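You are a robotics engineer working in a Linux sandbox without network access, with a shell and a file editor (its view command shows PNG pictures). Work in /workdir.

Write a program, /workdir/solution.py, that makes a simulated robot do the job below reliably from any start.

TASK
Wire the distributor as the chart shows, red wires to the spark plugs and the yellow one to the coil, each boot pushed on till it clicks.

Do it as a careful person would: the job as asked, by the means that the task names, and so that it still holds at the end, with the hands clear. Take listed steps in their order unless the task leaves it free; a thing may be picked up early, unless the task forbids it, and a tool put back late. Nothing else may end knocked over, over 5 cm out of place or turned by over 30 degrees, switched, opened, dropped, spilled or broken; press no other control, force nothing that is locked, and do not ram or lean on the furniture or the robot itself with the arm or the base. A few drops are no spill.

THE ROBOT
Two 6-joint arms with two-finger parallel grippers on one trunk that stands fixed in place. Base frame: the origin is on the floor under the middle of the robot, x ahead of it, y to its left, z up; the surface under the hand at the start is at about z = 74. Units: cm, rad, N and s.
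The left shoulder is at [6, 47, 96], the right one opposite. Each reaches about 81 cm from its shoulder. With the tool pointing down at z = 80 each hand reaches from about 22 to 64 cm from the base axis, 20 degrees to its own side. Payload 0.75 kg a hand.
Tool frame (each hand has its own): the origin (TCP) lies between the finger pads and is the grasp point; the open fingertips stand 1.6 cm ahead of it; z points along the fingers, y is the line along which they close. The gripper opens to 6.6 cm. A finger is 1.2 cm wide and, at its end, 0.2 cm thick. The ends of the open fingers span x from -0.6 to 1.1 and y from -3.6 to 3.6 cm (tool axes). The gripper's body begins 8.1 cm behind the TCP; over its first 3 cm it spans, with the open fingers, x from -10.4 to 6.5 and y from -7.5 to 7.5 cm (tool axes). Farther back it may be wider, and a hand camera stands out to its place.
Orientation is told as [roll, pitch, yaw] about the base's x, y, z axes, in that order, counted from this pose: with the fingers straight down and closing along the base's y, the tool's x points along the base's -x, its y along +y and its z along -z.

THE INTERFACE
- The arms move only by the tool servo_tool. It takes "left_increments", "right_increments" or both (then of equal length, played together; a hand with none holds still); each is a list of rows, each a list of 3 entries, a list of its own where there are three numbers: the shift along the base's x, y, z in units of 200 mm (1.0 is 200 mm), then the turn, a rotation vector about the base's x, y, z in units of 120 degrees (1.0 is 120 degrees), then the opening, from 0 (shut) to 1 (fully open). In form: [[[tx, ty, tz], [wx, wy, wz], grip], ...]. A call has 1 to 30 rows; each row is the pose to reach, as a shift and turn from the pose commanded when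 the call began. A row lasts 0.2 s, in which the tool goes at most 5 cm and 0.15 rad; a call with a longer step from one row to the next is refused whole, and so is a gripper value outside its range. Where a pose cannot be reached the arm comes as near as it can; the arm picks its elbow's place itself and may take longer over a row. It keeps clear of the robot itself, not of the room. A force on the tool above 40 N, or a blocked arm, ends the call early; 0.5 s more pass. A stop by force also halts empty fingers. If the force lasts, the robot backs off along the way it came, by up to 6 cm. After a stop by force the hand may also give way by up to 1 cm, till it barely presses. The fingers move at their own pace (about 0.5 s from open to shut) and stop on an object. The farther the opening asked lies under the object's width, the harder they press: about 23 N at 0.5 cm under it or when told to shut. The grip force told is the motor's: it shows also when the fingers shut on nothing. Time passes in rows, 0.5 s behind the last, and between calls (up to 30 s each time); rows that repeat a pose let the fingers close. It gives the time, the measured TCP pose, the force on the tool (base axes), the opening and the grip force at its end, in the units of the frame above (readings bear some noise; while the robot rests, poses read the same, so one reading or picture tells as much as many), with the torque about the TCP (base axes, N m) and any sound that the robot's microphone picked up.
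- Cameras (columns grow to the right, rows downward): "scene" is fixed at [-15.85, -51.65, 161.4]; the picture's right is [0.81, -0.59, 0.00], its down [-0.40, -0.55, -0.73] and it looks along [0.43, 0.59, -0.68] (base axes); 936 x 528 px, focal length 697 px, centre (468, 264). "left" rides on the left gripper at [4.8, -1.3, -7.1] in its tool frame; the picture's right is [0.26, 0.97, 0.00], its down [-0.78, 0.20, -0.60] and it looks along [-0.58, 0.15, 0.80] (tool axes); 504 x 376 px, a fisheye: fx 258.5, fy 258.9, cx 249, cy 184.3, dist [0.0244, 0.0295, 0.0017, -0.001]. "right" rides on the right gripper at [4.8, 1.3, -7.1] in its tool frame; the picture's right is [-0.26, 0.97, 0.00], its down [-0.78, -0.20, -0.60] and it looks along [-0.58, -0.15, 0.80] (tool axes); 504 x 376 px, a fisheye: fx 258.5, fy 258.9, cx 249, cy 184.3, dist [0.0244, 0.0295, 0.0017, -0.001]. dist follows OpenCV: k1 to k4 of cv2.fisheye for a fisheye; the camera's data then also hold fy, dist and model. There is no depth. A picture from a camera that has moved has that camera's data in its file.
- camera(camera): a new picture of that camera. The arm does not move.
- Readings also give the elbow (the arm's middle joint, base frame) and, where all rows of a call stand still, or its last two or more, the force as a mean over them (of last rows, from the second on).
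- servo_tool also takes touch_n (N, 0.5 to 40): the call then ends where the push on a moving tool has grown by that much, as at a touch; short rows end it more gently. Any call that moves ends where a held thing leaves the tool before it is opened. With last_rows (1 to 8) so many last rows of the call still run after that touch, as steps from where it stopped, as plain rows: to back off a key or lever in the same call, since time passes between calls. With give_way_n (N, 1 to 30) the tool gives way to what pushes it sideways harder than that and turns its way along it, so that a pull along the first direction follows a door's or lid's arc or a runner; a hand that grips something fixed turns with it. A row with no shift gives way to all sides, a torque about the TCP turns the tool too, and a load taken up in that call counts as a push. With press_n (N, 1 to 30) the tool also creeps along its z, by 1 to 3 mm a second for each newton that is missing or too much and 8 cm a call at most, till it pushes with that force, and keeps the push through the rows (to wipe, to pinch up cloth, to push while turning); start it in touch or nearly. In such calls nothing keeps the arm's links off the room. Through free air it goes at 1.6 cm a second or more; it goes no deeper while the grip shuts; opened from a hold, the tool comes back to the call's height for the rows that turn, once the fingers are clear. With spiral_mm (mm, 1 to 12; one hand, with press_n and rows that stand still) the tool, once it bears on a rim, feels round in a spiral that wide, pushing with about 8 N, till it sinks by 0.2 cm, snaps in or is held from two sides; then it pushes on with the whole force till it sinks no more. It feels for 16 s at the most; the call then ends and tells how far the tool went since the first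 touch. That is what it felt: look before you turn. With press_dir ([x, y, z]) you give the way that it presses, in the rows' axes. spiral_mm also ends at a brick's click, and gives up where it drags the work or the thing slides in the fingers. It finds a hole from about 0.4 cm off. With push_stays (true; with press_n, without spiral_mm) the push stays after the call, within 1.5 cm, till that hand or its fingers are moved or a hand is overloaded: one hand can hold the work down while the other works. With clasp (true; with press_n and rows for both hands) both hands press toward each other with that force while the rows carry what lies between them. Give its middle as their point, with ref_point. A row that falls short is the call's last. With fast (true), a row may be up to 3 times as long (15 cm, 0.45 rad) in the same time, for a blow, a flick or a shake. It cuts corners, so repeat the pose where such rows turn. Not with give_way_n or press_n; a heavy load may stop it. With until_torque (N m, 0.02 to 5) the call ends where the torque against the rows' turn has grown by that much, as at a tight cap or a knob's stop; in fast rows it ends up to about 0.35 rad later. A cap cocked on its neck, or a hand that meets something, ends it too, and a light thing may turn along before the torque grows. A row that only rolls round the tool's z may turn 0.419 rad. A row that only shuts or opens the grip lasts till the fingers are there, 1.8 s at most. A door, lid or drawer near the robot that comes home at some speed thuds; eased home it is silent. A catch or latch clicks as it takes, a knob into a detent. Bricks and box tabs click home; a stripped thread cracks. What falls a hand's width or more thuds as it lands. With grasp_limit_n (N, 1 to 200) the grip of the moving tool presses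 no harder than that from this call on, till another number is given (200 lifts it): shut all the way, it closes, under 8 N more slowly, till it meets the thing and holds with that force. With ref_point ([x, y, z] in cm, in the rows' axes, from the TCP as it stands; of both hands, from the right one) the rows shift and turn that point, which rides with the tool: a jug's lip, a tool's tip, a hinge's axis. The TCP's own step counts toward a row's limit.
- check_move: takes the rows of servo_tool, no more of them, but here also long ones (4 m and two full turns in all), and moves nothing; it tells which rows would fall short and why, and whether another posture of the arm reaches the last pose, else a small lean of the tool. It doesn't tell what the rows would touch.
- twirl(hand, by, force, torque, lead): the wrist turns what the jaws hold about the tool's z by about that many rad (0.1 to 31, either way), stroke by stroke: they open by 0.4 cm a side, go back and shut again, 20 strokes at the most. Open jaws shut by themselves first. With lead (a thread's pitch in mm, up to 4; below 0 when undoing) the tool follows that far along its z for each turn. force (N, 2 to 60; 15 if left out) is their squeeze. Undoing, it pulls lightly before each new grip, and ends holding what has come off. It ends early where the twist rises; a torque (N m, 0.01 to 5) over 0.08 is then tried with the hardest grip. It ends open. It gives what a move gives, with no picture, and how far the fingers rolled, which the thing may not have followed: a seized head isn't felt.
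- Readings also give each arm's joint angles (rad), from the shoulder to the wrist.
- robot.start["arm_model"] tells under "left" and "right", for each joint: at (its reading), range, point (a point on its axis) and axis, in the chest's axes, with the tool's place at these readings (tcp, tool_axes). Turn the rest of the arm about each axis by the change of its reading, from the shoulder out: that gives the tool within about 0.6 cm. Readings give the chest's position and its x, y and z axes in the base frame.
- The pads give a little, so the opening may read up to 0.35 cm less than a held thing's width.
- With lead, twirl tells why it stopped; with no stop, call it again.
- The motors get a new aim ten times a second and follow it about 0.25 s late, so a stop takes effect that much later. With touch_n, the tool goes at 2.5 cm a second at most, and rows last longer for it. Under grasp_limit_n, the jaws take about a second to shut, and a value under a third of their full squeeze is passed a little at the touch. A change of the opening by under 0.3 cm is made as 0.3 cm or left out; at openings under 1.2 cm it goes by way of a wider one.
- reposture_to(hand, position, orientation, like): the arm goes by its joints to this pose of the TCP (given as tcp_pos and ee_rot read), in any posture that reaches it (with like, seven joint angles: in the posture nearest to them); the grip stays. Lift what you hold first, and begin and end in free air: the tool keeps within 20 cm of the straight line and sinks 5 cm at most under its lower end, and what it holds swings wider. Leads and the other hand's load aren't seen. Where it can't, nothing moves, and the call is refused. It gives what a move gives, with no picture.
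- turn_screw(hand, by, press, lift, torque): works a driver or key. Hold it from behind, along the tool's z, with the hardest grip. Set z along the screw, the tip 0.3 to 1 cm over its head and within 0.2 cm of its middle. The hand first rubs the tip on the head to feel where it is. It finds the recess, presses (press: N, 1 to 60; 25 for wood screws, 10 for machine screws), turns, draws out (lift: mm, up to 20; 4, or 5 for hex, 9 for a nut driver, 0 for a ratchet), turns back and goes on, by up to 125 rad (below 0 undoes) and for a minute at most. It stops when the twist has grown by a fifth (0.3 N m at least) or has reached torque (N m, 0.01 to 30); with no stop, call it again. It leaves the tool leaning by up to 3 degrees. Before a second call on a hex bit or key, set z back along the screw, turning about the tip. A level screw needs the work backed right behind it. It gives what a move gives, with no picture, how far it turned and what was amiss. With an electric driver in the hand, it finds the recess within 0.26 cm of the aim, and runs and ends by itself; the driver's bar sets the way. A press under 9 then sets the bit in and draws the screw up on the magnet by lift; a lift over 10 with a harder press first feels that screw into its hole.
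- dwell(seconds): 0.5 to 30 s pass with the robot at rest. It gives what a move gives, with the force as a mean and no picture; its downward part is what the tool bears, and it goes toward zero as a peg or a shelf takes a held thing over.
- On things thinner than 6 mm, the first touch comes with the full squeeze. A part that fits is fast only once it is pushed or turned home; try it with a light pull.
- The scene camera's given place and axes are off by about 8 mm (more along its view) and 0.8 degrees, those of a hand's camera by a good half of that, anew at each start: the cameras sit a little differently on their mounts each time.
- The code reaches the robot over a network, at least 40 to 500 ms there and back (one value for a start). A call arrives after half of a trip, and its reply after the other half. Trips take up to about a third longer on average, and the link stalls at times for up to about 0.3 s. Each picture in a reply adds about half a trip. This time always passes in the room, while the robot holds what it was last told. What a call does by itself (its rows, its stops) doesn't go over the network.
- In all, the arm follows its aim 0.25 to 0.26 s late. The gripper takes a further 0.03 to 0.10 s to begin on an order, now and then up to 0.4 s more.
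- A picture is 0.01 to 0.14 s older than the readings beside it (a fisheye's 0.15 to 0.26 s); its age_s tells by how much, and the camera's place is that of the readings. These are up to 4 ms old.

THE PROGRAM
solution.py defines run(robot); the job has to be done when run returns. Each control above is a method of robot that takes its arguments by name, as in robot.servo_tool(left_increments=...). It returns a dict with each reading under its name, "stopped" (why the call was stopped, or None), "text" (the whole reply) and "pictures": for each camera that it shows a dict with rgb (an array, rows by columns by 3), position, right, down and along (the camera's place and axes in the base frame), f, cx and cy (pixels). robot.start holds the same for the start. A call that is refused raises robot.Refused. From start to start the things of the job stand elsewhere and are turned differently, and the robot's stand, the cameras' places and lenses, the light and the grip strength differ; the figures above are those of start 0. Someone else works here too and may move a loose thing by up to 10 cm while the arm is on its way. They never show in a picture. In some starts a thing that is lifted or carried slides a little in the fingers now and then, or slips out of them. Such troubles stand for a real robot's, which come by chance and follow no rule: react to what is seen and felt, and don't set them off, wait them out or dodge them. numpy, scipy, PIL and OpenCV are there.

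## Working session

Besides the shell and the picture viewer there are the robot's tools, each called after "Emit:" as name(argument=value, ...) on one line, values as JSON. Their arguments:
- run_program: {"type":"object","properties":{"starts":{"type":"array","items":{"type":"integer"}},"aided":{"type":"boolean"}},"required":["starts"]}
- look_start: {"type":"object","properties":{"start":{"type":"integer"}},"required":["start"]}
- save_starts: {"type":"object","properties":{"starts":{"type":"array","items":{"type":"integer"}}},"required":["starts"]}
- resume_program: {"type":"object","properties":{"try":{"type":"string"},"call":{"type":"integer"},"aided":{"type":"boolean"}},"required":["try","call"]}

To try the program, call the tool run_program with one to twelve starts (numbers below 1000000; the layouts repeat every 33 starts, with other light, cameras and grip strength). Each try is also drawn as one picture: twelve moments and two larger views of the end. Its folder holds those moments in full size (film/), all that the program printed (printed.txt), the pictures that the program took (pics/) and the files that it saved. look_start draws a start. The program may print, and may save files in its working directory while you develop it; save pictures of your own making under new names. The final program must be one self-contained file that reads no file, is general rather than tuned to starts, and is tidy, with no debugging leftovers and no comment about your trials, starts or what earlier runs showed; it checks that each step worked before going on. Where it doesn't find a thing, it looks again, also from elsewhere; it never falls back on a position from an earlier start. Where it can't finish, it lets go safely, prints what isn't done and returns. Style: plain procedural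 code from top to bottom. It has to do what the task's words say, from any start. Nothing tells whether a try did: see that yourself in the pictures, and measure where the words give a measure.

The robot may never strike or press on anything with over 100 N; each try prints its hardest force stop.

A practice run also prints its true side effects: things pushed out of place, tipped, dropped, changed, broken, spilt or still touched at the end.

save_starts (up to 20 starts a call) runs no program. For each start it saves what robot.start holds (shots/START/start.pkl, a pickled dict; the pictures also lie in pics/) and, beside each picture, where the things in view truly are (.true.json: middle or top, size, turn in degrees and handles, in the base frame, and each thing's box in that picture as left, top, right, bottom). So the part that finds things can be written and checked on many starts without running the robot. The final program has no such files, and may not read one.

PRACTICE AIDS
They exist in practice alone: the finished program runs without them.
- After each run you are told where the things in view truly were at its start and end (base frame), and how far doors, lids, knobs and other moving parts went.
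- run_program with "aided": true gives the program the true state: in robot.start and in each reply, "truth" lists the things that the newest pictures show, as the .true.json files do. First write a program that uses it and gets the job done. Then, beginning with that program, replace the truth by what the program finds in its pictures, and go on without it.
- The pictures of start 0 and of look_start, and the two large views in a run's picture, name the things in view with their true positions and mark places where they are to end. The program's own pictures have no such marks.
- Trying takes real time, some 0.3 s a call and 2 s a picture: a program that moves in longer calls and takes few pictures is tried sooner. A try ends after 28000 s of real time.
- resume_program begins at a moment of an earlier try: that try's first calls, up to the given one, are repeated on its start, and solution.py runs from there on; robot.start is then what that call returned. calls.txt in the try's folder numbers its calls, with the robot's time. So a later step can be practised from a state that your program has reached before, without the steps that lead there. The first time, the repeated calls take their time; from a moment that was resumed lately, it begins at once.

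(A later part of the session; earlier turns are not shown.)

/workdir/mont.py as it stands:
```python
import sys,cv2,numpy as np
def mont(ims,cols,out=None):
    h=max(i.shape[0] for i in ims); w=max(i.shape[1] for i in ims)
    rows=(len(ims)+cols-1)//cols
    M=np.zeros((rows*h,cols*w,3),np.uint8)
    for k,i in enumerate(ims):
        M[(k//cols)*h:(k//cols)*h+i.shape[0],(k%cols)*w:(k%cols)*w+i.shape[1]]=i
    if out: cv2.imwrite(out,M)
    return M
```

View /workdir/v/sc0.png

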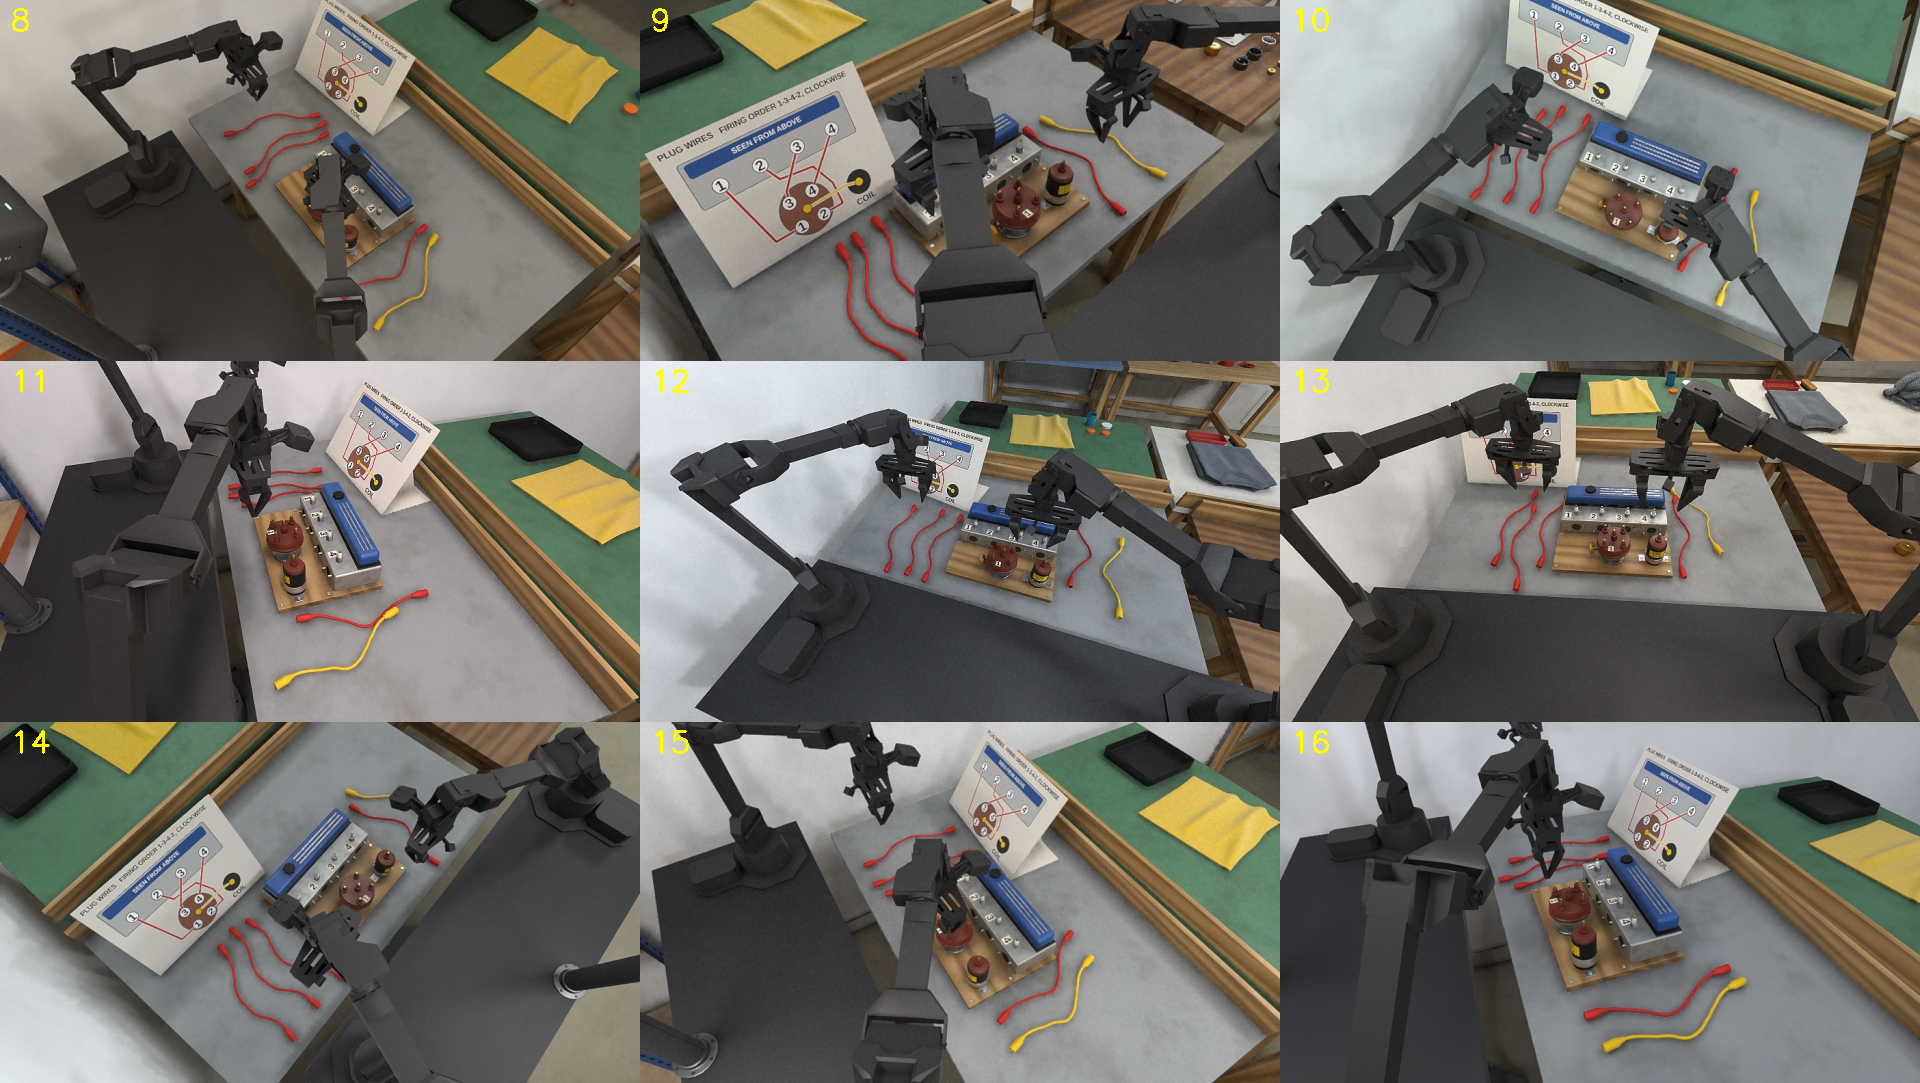

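View /workdir/v/sc1.png

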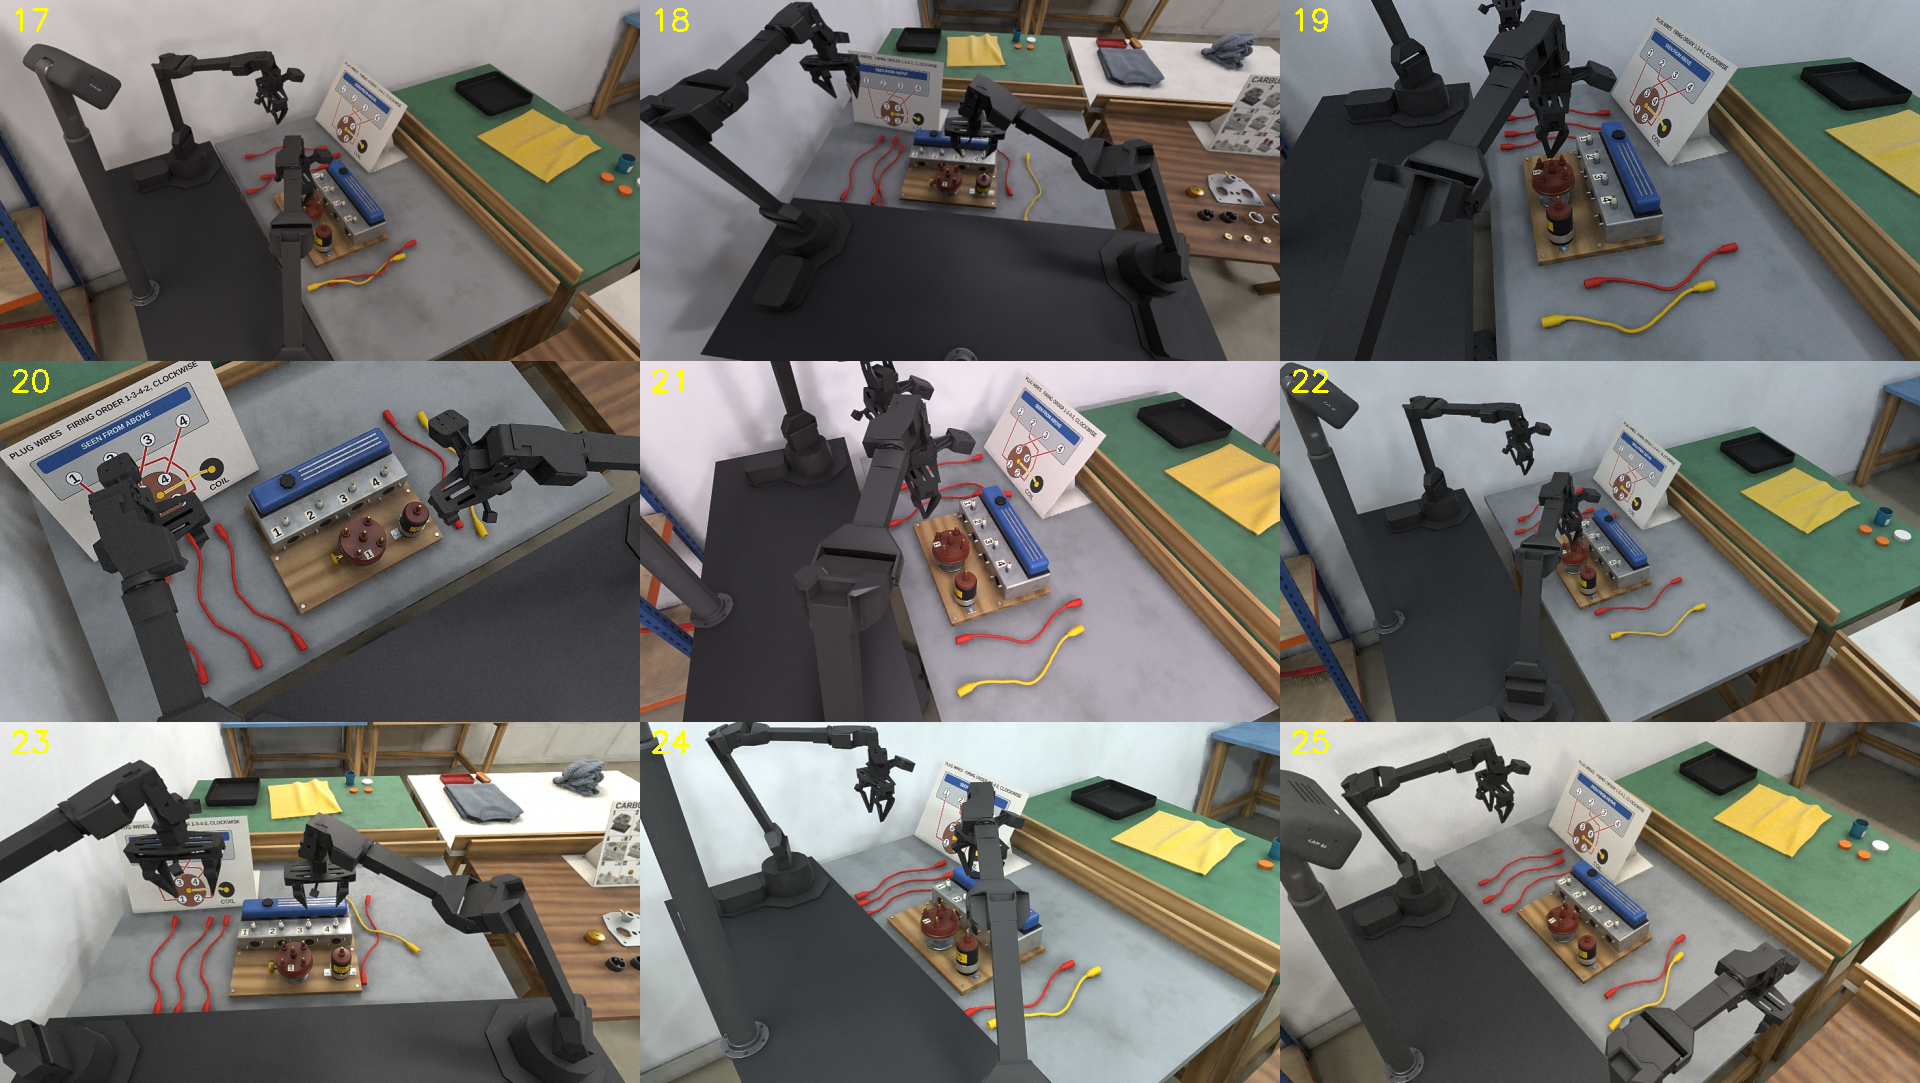

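View /workdir/v/sc2.png

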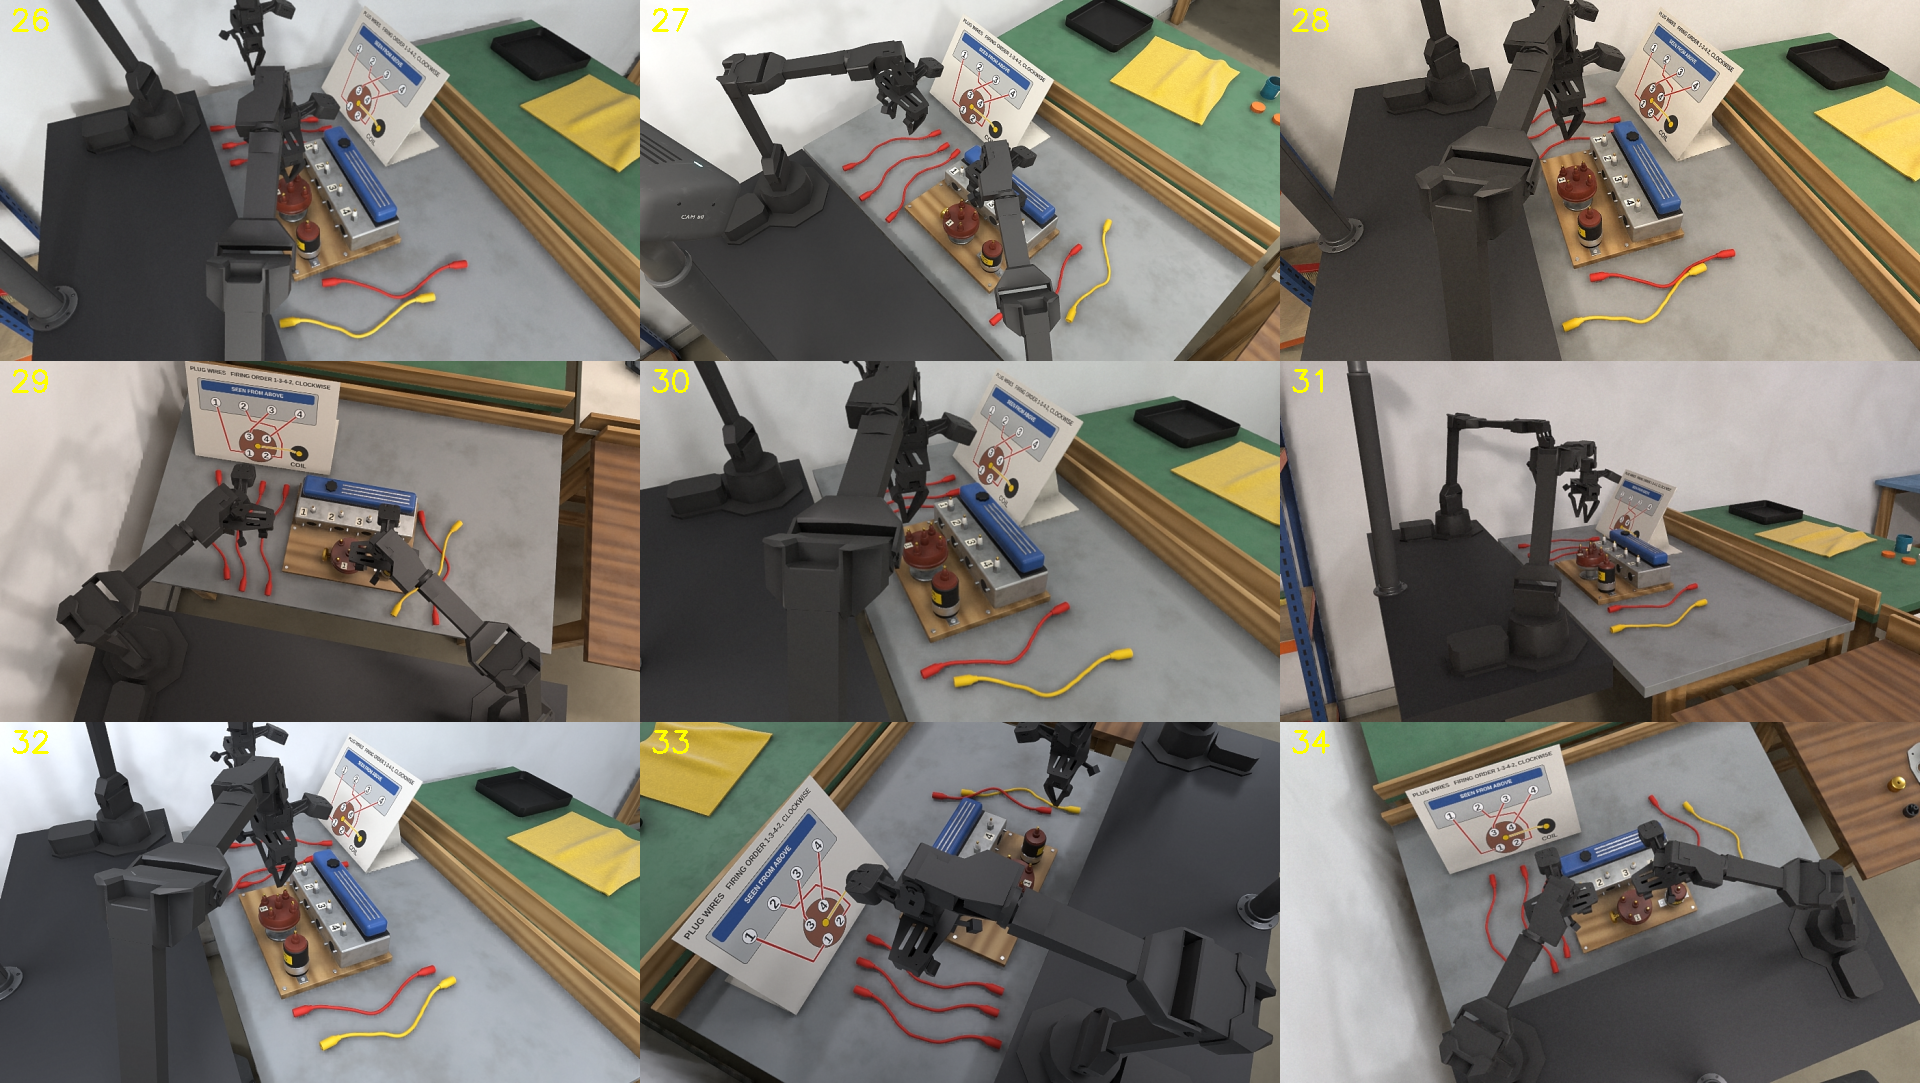

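```bash
cd /workdir; python3 -c "
from mont import *
import pickle,json
def sc(s): return pickle.load(open(f'shots/{s}/start.pkl','rb'))['pictures']['scene']['rgb'][:,:,::-1].copy()
a=cv2.resize(sc(2)[190:420,330:640],None,fx=3,fy=3,interpolation=cv2.INTER_CUBIC)
b=cv2.resize(sc(20)[80:380,340:700],None,fx=2.5,fy=2.5,interpolation=cv2.INTER_CUBIC)
c=cv2.resize(sc(0)[170:410,360:660],None,fx=3,fy=3,interpolation=cv2.INTER_CUBIC)
d=cv2.resize(sc(9)[80:420,0:420],None,fx=2.1,fy=2.1,interpolation=cv2.INTER_CUBIC)
mont([a,b,c,d],2,'v/a.png')
ims=[]
for s in range(33):
    th={}
    for s2 in (s,s+33):
      if s2>39: continue
      for c in ['scene','left','right']:
        for t in json.load(open(f'shots/{s2}/pics/000_{c}.true.json'))['things']:
            th[(t['name'],tuple(np.round(t['centre'])))]=t
    im=np.full((200,320,3),255,np.uint8)
    P=lambda p:(int(170-p[1]*2.6),int(215-p[0]*2.6))
    for x in (20,40,60): cv2.line(im,P((x,70)),P((x,-70)),(220,220,220))
    for y in (-20,0,20,40,60): cv2.line(im,P((0,y)),P((100,y)),(220,220,220))
    out=[]
    for t in th.values():
        col=(0,0,255) if 'red' in t['name'] else (0,180,220)
        if 'boot' in t['name']:
            a=np.radians(t['yaw']+90); d=np.array([np.cos(a),np.sin(a),0])*2.1
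            cv2.line(im,P(t['centre']+d),P(t['centre']-d),col,4)
            out.append((t['name'][0],*t['centre'],t['yaw'],t['tilt']))
        elif 'wire' in t['name']:
            cv2.polylines(im,[np.array([P(t['corners'][0]),P(t['centre']),P(t['corners'][2])])],False,col,1)
    cv2.putText(im,str(s),(5,20),0,.6,(0,0,0),1); ims.append(im)
    print(s,' '.join('%s(%.0f,%.0f,%.1f|%d,%d)'%o for o in out))
mont(ims,6,'v/b.png')
"
```

```text
0 r(25,39,74.9|-87,90) r(55,40,74.9|-87,90) r(24,44,74.9|-85,90) r(54,46,74.9|-85,90) r(21,50,74.9|-85,90) r(51,52,74.9|-85,90) r(34,-15,74.9|-74,90) r(62,-7,74.9|-75,90) y(26,-18,74.9|-76,90) y(55,-11,74.9|-76,90)
1 r(28,22,74.9|-100,90) r(57,17,74.9|-100,90) r(25,27,74.9|-92,90) r(55,26,74.9|-92,90) r(26,40,74.9|-97,90) r(56,36,74.9|-97,90) r(33,-25,74.9|-79,90) r(62,-19,74.9|-78,90) y(28,-38,74.9|-72,90) y(56,-29,74.9|-72,90) r(62,-20,74.9|-79,90)
2 r(26,28,74.9|-84,90) r(55,31,74.9|-83,90) r(27,33,74.9|-77,90) r(56,40,74.9|-77,90) r(28,42,74.9|-87,90) r(58,44,74.9|-87,90) r(34,-11,74.9|-85,90) r(63,-9,74.9|-85,90) y(27,-17,74.9|-104,90) y(56,-24,74.9|-104,90) r(56,31,74.9|-83,90)
3 r(23,40,74.9|-96,90) r(52,37,74.9|-96,90) r(21,44,74.9|-91,90) r(51,43,74.9|-91,90) r(21,54,74.9|-95,90) r(51,52,74.9|-95,90) r(29,-8,74.9|-89,90) r(59,-7,74.9|-89,90) y(23,-24,74.9|-69,90) y(51,-14,74.9|-69,90)
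4 r(34,34,74.9|-94,90) r(64,32,74.9|-95,90) r(32,41,74.9|-96,90) r(62,38,74.9|-96,90) r(34,47,74.9|-80,90) r(63,52,74.9|-80,90) r(39,-11,74.9|-95,90) r(69,-14,74.9|-95,90) y(35,-17,74.9|-92,90) y(65,-18,74.9|-92,90)
5 r(21,35,74.9|-97,90) r(50,31,74.9|-98,90) r(21,39,74.9|-86,90) r(51,41,74.9|-86,90) r(20,51,74.9|-96,90) r(50,48,74.9|-96,90) r(22,-12,74.9|-89,90) r(52,-11,74.9|-89,90) y(25,-28,74.9|-71,90) y(54,-18,74.9|-71,90)
6 r(26,34,74.9|-90,90) r(55,34,74.9|-90,90) r(27,40,74.9|-92,90) r(57,39,74.9|-92,90) r(27,46,74.9|-75,90) r(56,54,74.9|-75,90) r(38,-14,74.9|-80,90) r(68,-9,74.9|-80,90) y(28,-18,74.9|-98,90) y(58,-22,74.9|-98,90) r(25,34,74.9|-90,90)
7 r(20,37,74.9|-84,90) r(50,40,74.9|-84,90) r(21,46,74.9|-88,90) r(50,47,74.9|-88,90) r(22,55,74.9|-89,90) r(52,55,74.9|-89,90) r(23,-10,74.9|-90,90) r(52,-10,74.9|-90,90) y(22,-19,74.9|-84,90) y(52,-16,74.9|-84,90)
8 r(30,33,74.9|-86,90) r(60,35,74.9|-86,90) r(32,37,74.9|-87,90) r(62,39,74.9|-87,90) r(34,54,74.9|-111,90) r(62,44,74.9|-111,90) r(32,-14,74.9|-86,90) r(62,-11,74.9|-86,90) y(34,-25,74.9|-72,90) y(63,-16,74.9|-72,90)
9 r(31,26,74.9|-90,90) r(61,27,74.9|-90,90) r(30,35,74.9|-95,90) r(60,33,74.9|-95,90) r(30,40,74.9|-97,90) r(60,36,74.9|-97,90) r(30,-16,74.9|-95,90) r(60,-19,74.9|-95,90) y(31,-32,74.9|-77,90) y(60,-26,74.9|-77,90)
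10 r(29,34,74.9|-95,90) r(59,31,74.9|-95,90) r(29,42,74.9|-95,90) r(58,39,74.9|-95,90) r(26,51,74.9|-103,90) r(55,44,74.9|-103,90) r(31,-11,74.9|-99,90) r(60,-15,74.9|-98,90) y(26,-23,74.9|-90,90) y(56,-23,74.9|-90,90)
11 r(30,35,74.9|-95,90) r(59,33,74.9|-95,90) r(26,41,74.9|-96,90) r(56,38,74.9|-96,90) r(27,46,74.9|-86,90) r(56,48,74.9|-87,90) r(36,-11,74.9|-93,90) r(66,-13,74.9|-93,90) y(28,-25,74.9|-72,90) y(56,-16,74.9|-72,90)
12 r(27,28,74.9|-95,90) r(57,26,74.9|-95,90) r(27,35,74.9|-92,90) r(57,34,74.9|-92,90) r(26,43,74.9|-83,90) r(56,46,74.9|-83,90) r(40,-18,74.9|-95,90) r(70,-20,74.9|-91,90) y(33,-33,74.9|85,92) y(63,-36,74.9|85,92)
13 r(34,22,74.9|-98,90) r(63,18,74.9|-98,90) r(25,27,74.9|-88,90) r(55,29,74.9|-88,90) r(33,36,74.9|-102,90) r(62,30,74.9|-102,90) r(32,-21,74.9|-82,90) r(63,-22,74.9|-102,90) y(42,-33,74.9|-66,90) y(69,-21,74.9|-66,90)
14 r(26,35,74.9|-81,90) r(55,40,74.9|-81,90) r(27,45,74.9|-91,90) r(57,45,74.9|-91,90) r(26,56,74.9|-99,90) r(56,51,74.9|-99,90) r(26,-10,74.9|-88,90) r(56,-10,74.9|-88,90) y(31,-22,74.9|-74,90) y(60,-14,74.9|-73,90)
15 r(34,25,74.9|-93,90) r(64,24,74.9|-93,90) r(32,30,74.9|-95,90) r(62,28,74.9|-95,90) r(33,39,74.9|-89,90) r(62,40,74.9|-89,90) r(42,-24,74.9|-71,90) r(70,-14,74.9|-71,90) y(41,-31,74.9|-75,90) y(70,-23,74.9|-75,90)
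16 r(34,27,74.9|-85,90) r(63,30,74.9|-85,90) r(30,32,74.9|-86,90) r(60,34,74.9|-86,90) r(34,41,74.9|-84,90) r(64,44,74.9|-85,90) r(39,-20,74.9|-88,90) r(69,-19,74.9|-88,90) y(40,-28,74.9|-82,90) y(70,-24,74.9|-82,90)
17 r(25,35,74.9|-89,90) r(55,35,74.9|-89,90) r(32,40,74.9|-92,90) r(62,39,74.9|-92,90) r(31,54,74.9|-107,90) r(60,46,74.9|-107,90) r(33,-16,74.9|-86,90) r(63,-14,74.9|-87,89) y(27,-14,75.0|-94,87) y(56,-17,74.9|-94,89)
18 r(20,34,74.9|-90,90) r(50,34,74.9|-90,90) r(24,37,74.9|-90,90) r(54,37,74.9|-90,90) r(25,49,74.9|-100,90) r(54,44,74.9|-100,90) r(33,-13,74.9|-70,90) r(61,-3,74.9|-70,90) y(21,-18,74.9|-95,90) y(50,-21,74.9|-95,90)
19 r(27,35,74.9|-98,90) r(56,31,74.9|-98,90) r(28,42,74.9|-96,90) r(58,38,74.9|-96,90) r(28,51,74.9|-97,90) r(58,47,74.9|-97,90) r(41,-15,74.9|-86,90) r(70,-13,74.9|-86,90) y(32,-21,74.9|-89,90) y(61,-21,74.9|-89,90)
20 r(26,31,74.9|-82,90) r(55,35,74.9|-82,90) r(27,40,74.9|-89,90) r(57,41,74.9|-89,90) r(29,51,74.9|-100,90) r(59,46,74.9|-100,90) r(33,-13,74.9|-91,90) r(62,-14,74.9|-91,90) y(28,-17,74.9|-97,90) y(58,-20,74.9|-97,90)
21 r(25,21,74.9|-83,90) r(55,25,74.9|-83,90) r(35,32,74.9|-111,90) r(63,21,74.9|-111,89) r(33,37,74.9|-77,90) r(62,44,74.9|-77,90) r(32,-22,74.9|-91,90) r(62,-23,74.9|-91,90) y(28,-33,74.9|-83,90) y(58,-30,74.9|-83,90)
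22 r(38,30,74.9|-96,90) r(68,27,74.9|-96,90) r(32,34,74.9|-89,90) r(61,34,74.9|-89,90) r(35,42,74.9|-75,90) r(64,49,74.9|-75,90) r(41,-17,74.9|-88,90) r(71,-16,74.9|-88,90) y(41,-28,74.9|-93,90) y(71,-30,74.9|-93,90)
23 r(23,28,74.9|-90,90) r(52,28,74.9|-90,90) r(22,36,74.9|-93,90) r(52,34,74.9|-93,90) r(23,41,74.9|-82,90) r(53,46,74.9|-82,90) r(30,-14,74.9|-92,90) r(60,-20,74.9|-108,90) y(39,-30,74.9|127,90) y(62,-11,74.9|133,91)
24 r(22,34,74.9|-94,90) r(51,32,74.9|-94,90) r(24,40,74.9|-94,90) r(54,37,74.9|-94,90) r(26,44,74.9|-88,90) r(55,45,74.9|-88,90) r(23,-14,74.9|-94,90) r(53,-16,74.9|-94,90) y(26,-19,74.9|-94,90) y(56,-21,74.9|-94,90)
25 r(29,36,74.9|-86,90) r(59,38,74.9|-86,90) r(26,44,74.9|-88,90) r(56,45,74.9|-88,90) r(29,52,74.9|-94,90) r(59,50,74.9|-94,90) r(34,-10,74.9|-87,90) r(64,-9,74.9|-87,90) y(29,-19,74.9|-78,90) y(59,-14,74.9|-82,90)
26 r(23,33,74.9|-95,90) r(52,30,74.9|-95,90) r(22,41,74.9|-98,90) r(52,37,74.9|-98,90) r(21,50,74.9|-104,90) r(50,43,74.9|-104,90) r(33,-12,74.9|-104,90) r(62,-19,74.9|-104,90) y(21,-17,74.9|-102,90) y(50,-23,74.9|-102,90)
27 r(26,28,74.9|-79,90) r(55,34,74.9|-79,90) r(25,39,74.9|-91,90) r(54,39,74.9|-91,90) r(27,52,74.9|-103,90) r(56,45,74.9|-103,90) r(27,-14,74.9|-91,90) r(57,-15,74.9|-91,90) y(42,-26,74.9|-70,90) y(70,-16,74.9|-70,90)
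28 r(20,18,74.9|-79,90) r(49,24,74.9|-79,90) r(22,30,74.9|-89,90) r(52,30,74.9|-90,90) r(22,36,74.9|-80,90) r(51,41,74.9|-80,90) r(30,-22,74.9|-97,90) r(60,-26,74.9|-97,90) y(22,-30,74.9|-84,90) y(51,-27,74.9|-84,90)
29 r(30,21,74.9|-88,90) r(60,22,74.9|-88,90) r(30,28,74.9|-88,90) r(60,29,74.9|-88,90) r(32,34,74.9|-72,90) r(61,43,74.9|-72,90) r(30,-27,74.9|-77,90) r(59,-20,74.9|-72,90) y(30,-16,74.9|-110,91) y(58,-30,74.9|-125,89)
30 r(25,32,74.9|-86,90) r(55,34,74.9|-86,90) r(26,37,74.9|-88,90) r(55,38,74.9|-88,90) r(28,42,74.9|-83,90) r(57,46,74.9|-83,90) r(28,-14,74.9|-84,90) r(58,-11,74.9|-84,90) y(33,-19,74.9|-103,90) y(62,-26,74.9|-103,90)
31 r(32,24,74.9|-92,90) r(62,22,74.9|-93,90) r(32,31,74.9|-96,90) r(62,28,74.9|-97,90) r(32,43,74.9|-100,90) r(61,38,74.9|-100,90) r(38,-24,74.9|-85,90) r(68,-21,74.9|-85,90) y(33,-34,74.9|-85,90) y(63,-32,74.9|-85,90)
32 r(33,22,74.9|-94,90) r(63,20,74.9|-94,90) r(26,20,75.1|-81,83) r(55,27,75.0|-77,88) r(36,43,74.9|-110,90) r(63,33,74.9|-110,90) r(33,-23,74.9|-93,90) r(63,-24,74.9|-93,90) y(36,-31,74.9|-85,90) y(66,-29,74.9|-85,90)
```

View /workdir/v/a.png

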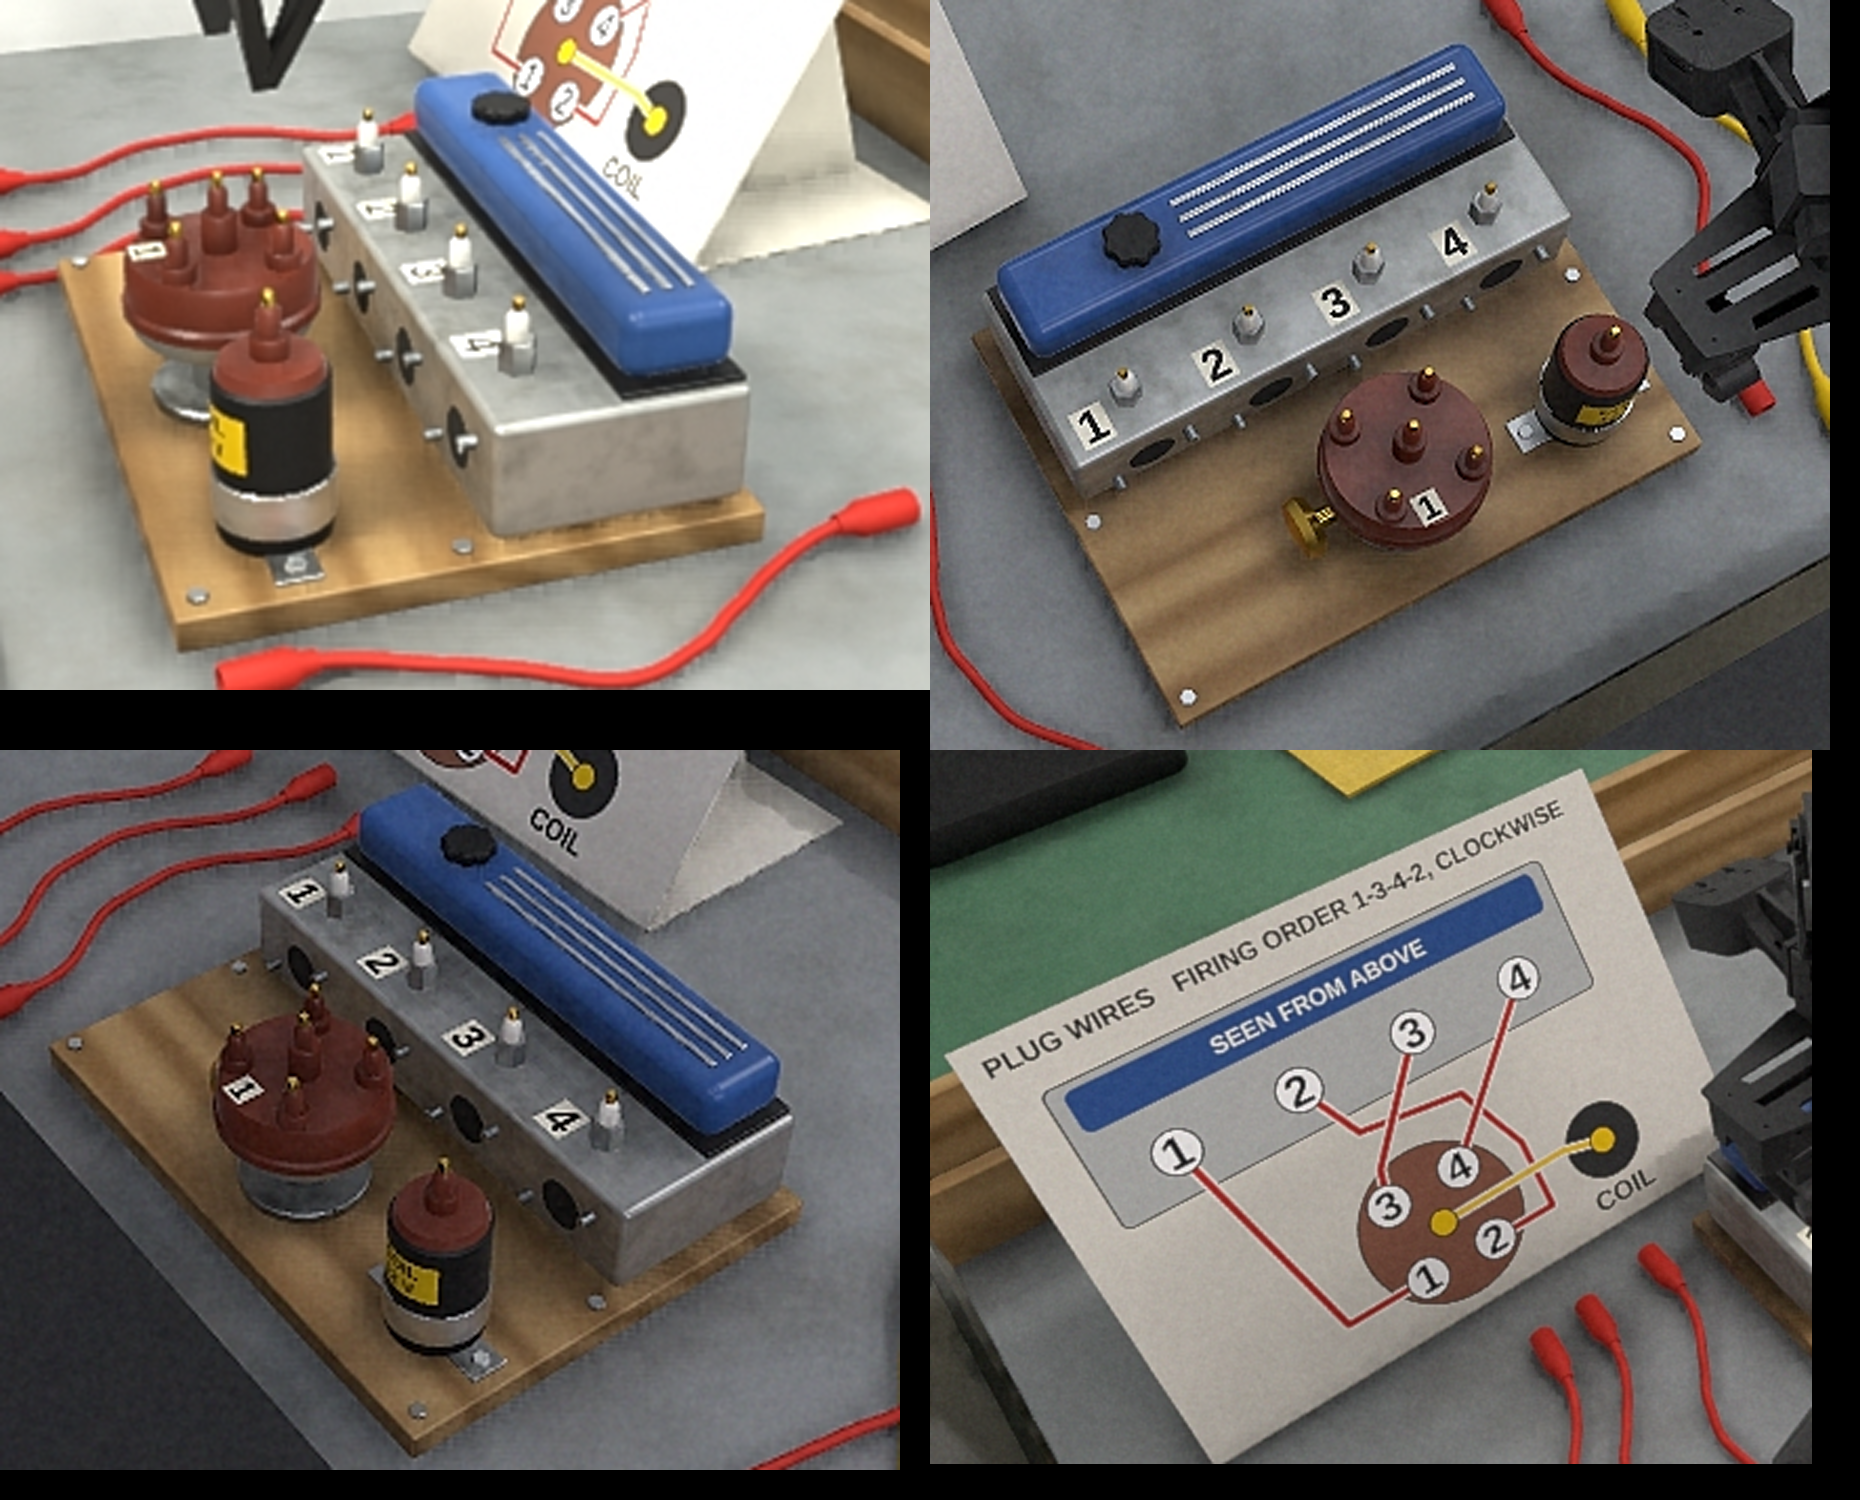

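View /workdir/v/b.png

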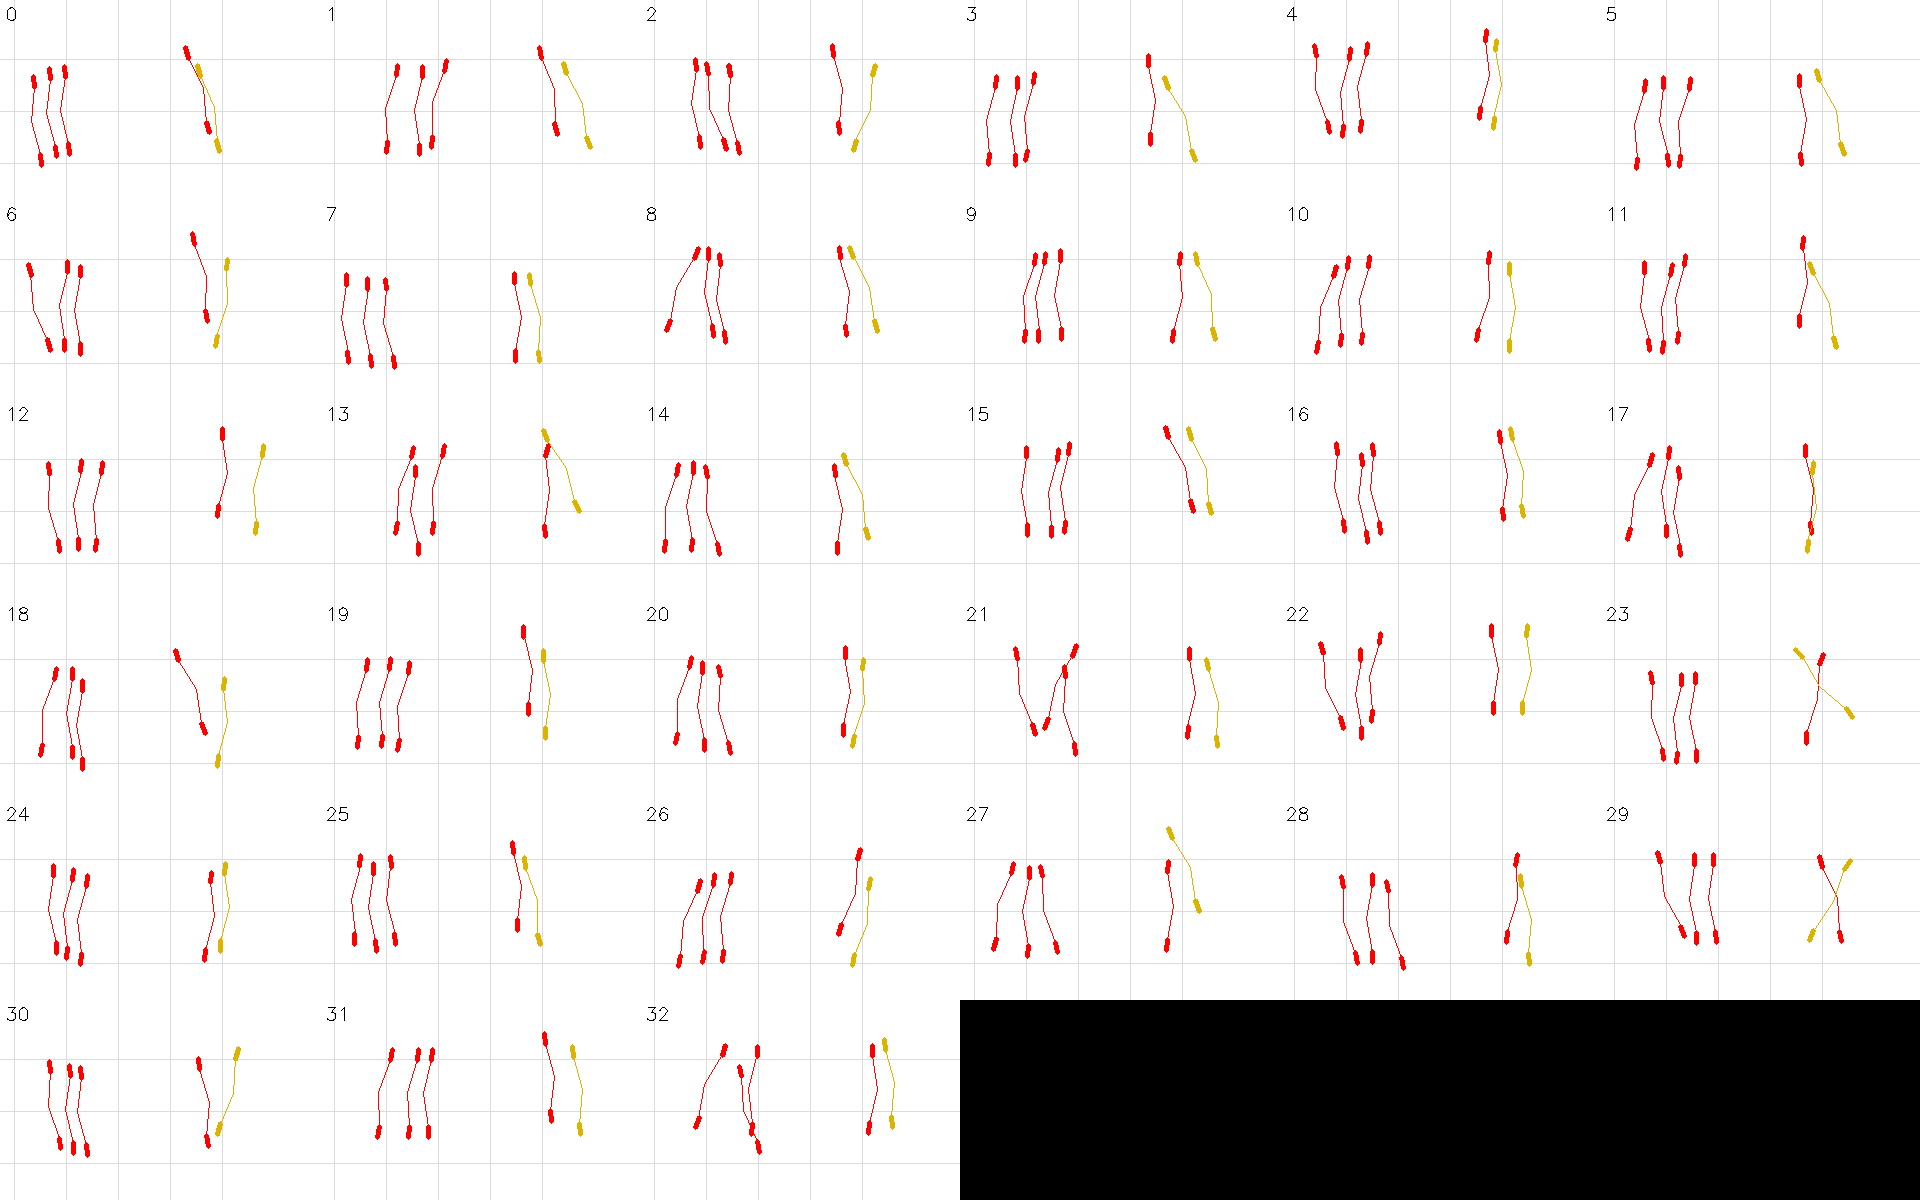

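```bash
mkdir -p /workdir/dev; cd /workdir; cat > dev/base.py <<'E'
import numpy as np, cv2, pickle, time, os
from scipy.spatial.transform import Rotation as Rot
np.set_printoptions(precision=2, suppress=True, linewidth=170)
R0 = np.diag([-1., 1., -1.])
def unit(v):
    v=np.asarray(v,float); return v/np.linalg.norm(v)
def rotv(v): return Rot.from_rotvec(v).as_matrix()
def logr(R): return Rot.from_matrix(R).as_rotvec()
def pose_of(r,h):
    return np.array(r[h+'_tcp_pos'],float), Rot.from_euler('xyz',r[h+'_ee_rot']).as_matrix()@R0
def euler_of(R): return Rot.from_matrix(R@R0).as_euler('xyz').tolist()
def ori(yaw,pitch=0,roll=0):
    # pitch>0: fingers swing toward +x of the yawed frame (camera side goes down)
    return Rot.from_euler('ZYX',[yaw,-pitch,roll],degrees=True).as_matrix()@R0
class Arm:
    def __init__(s,start,h):
        m=start['arm_model'][h]; k=[0,1,3,4,5,6]
        c=np.array(start['chest position'])
        s.at=np.array(m['at'])[k]; s.rng=np.array(m['range'])[k]; s.pt=np.array(m['point'])[k]+c; s.ax=np.array(m['axis'])[k]
        s.ax/=np.linalg.norm(s.ax,axis=1)[:,None]
        s.p=np.array(m['tcp'])+c; s.R=np.array(m['tool_axes']).T
    def fk(s,q,full=False):
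        R=np.eye(3); t=np.zeros(3); P=[];A=[]
        for i in range(6):
            P.append(R@s.pt[i]+t); A.append(R@s.ax[i])
            Ri=rotv(s.ax[i]*(q[i]-s.at[i])); t=t+R@(s.pt[i]-Ri@s.pt[i]); R=R@Ri
        p=R@s.p+t; Rt=R@s.R
        return (p,Rt,np.array(P),np.array(A)) if full else (p,Rt)
    def ik(s,p,R,q0,n=60):
        q=np.array(q0,float)
        for i in range(n):
            pp,RR,P,A=s.fk(q,True)
            e=np.r_[p-pp,20*logr(R@RR.T)]
            if np.linalg.norm(e)<1e-2: break
            J=np.vstack([np.cross(A,pp-P).T,20*A.T])
            dq=np.linalg.solve(J.T@J+1.0*np.eye(6),J.T@e)
            q=np.clip(q+dq*min(1,.4/np.abs(dq).max()),s.rng[:,0],s.rng[:,1])
        return q,np.linalg.norm(e)
class Dev:
    def __init__(s,robot):
        s.rb=robot; s.r=robot.start; s.grip={h:(1.0 if s.r[h+'_width']>6 else 0.0) for h in('left','right')}; s.log=[]; s.n=0
        s.truth=robot.start.get('truth')
    def pose(s,h): return pose_of(s.r,h)
    def q(s,h): return np.array(s.r[h+'_joint angles'])[[0,1,3,4,5,6]]
    def keep(s,r,tag):
        if 'left_tcp_pos' in r: s.r=r
        if 'truth' in r: s.truth=r['truth']
        s.log.append((tag,r)); return r
    def save(s):
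        pickle.dump(s.log,open('log.pkl','wb'))
    def cam(s,c,tag=''):
        r=s.rb.camera(camera=c); r=dict(r); r['state']={k:v for k,v in s.r.items() if k not in('pictures','state','truth')}
        s.keep(r,'cam:'+c+':'+tag); return r
    def rel(s,h,dp=(0,0,0),dr=(0,0,0),grip=None,step=3.,astep=.12,hold=1,**kw):
        dp=np.array(dp,float); dr=np.array(dr,float)
        if grip is not None: s.grip[h]=grip
        n=int(max(1,np.ceil(np.linalg.norm(dp)/step),np.ceil(np.linalg.norm(dr)/astep)))
        done=0
        while done<n:
            m=min(n-done,30-hold)
            rows=[[(dp*i/n/20).tolist(),(dr*i/n/(2*np.pi/3)).tolist(),s.grip[h]] for i in range(1,m+1)]
            done+=m
            if done==n: rows+=[rows[-1]]*hold
            r=s.keep(s.rb.servo_tool(**{h+'_increments':rows},**kw),'servo')
            if r['stopped']: print('STOP',r['stopped']); break
        return r
    def go(s,h,p,R=None,it=1,**kw):
        for i in range(it):
            p0,Rc=s.pose(h)
            r=s.rel(h,np.array(p)-p0,logr((Rc if R is None else R)@Rc.T),**kw)
            p1,R1=s.pose(h)
            print(h,'go',np.array(p,float),'err',p1-p,'ang',np.degrees(logr(R1@(Rc if R is None else R).T)),'F',r[h+'_contact_force'],'w',r[h+'_width'],'t',r['t'])
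            if r['stopped']: break
        return r
    def boots(s):
        T=s.truth['things'] if isinstance(s.truth,dict) else s.truth
        return [t for t in T if 'boot' in t['name']]
E
cat > mk.sh <<'E'
#!/bin/bash
cat dev/base.py "$@" > solution.py
E
chmod +x mk.sh
cat > dev/e1.py <<'E'
def run(robot):
    print(os.getcwd(), os.listdir('.'), os.path.exists('/workdir/dev'))
    D=Dev(robot)
    t0=time.time()
    r=D.cam('scene'); print(r.keys(), r['text'], time.time()-t0)
    r=D.go('left',[35,42,100],ori(0,0),it=3); print(r.keys(), r['pictures'].keys(), r['text'], time.time()-t0)
    b=[t for t in D.boots() if abs(t['centre'][0]-54)<1.5 and abs(t['centre'][1]-46)<1.5]
    c=np.array([54.1,46.2,74.9])
    D.go('left',c+[0,0,10],ori(5,30),it=2,grip=.55); D.cam('left'); D.cam('scene')
    D.go('left',c+[0,0,4],ori(5,30),it=2); D.cam('left')
    D.go('left',c+[0,0,0.8],ori(5,30),it=2,step=1); D.cam('left'); D.cam('scene')
    r=D.rel('left',grip=0,hold=3); print(r['text']); D.cam('left')
    D.go('left',c+[-2,0,10],ori(5,30)); D.cam('left'); D.cam('scene')
    D.go('left',c+[-12,-5,25],ori(5,30)); D.cam('left'); D.cam('scene')
    D.go('left',c+[-14,-10,38],ori(5,30)); D.cam('left'); D.cam('scene')
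    D.go('left',c+[-14,-10,38],ori(5,-20)); D.cam('left'); D.cam('scene')
    D.go('left',c+[-14,-10,30],ori(5,-60)); D.cam('left'); D.cam('scene')
    print(time.time()-t0)
    D.save()
E
./mk.sh dev/e1.py
```

```text
(no output)
```

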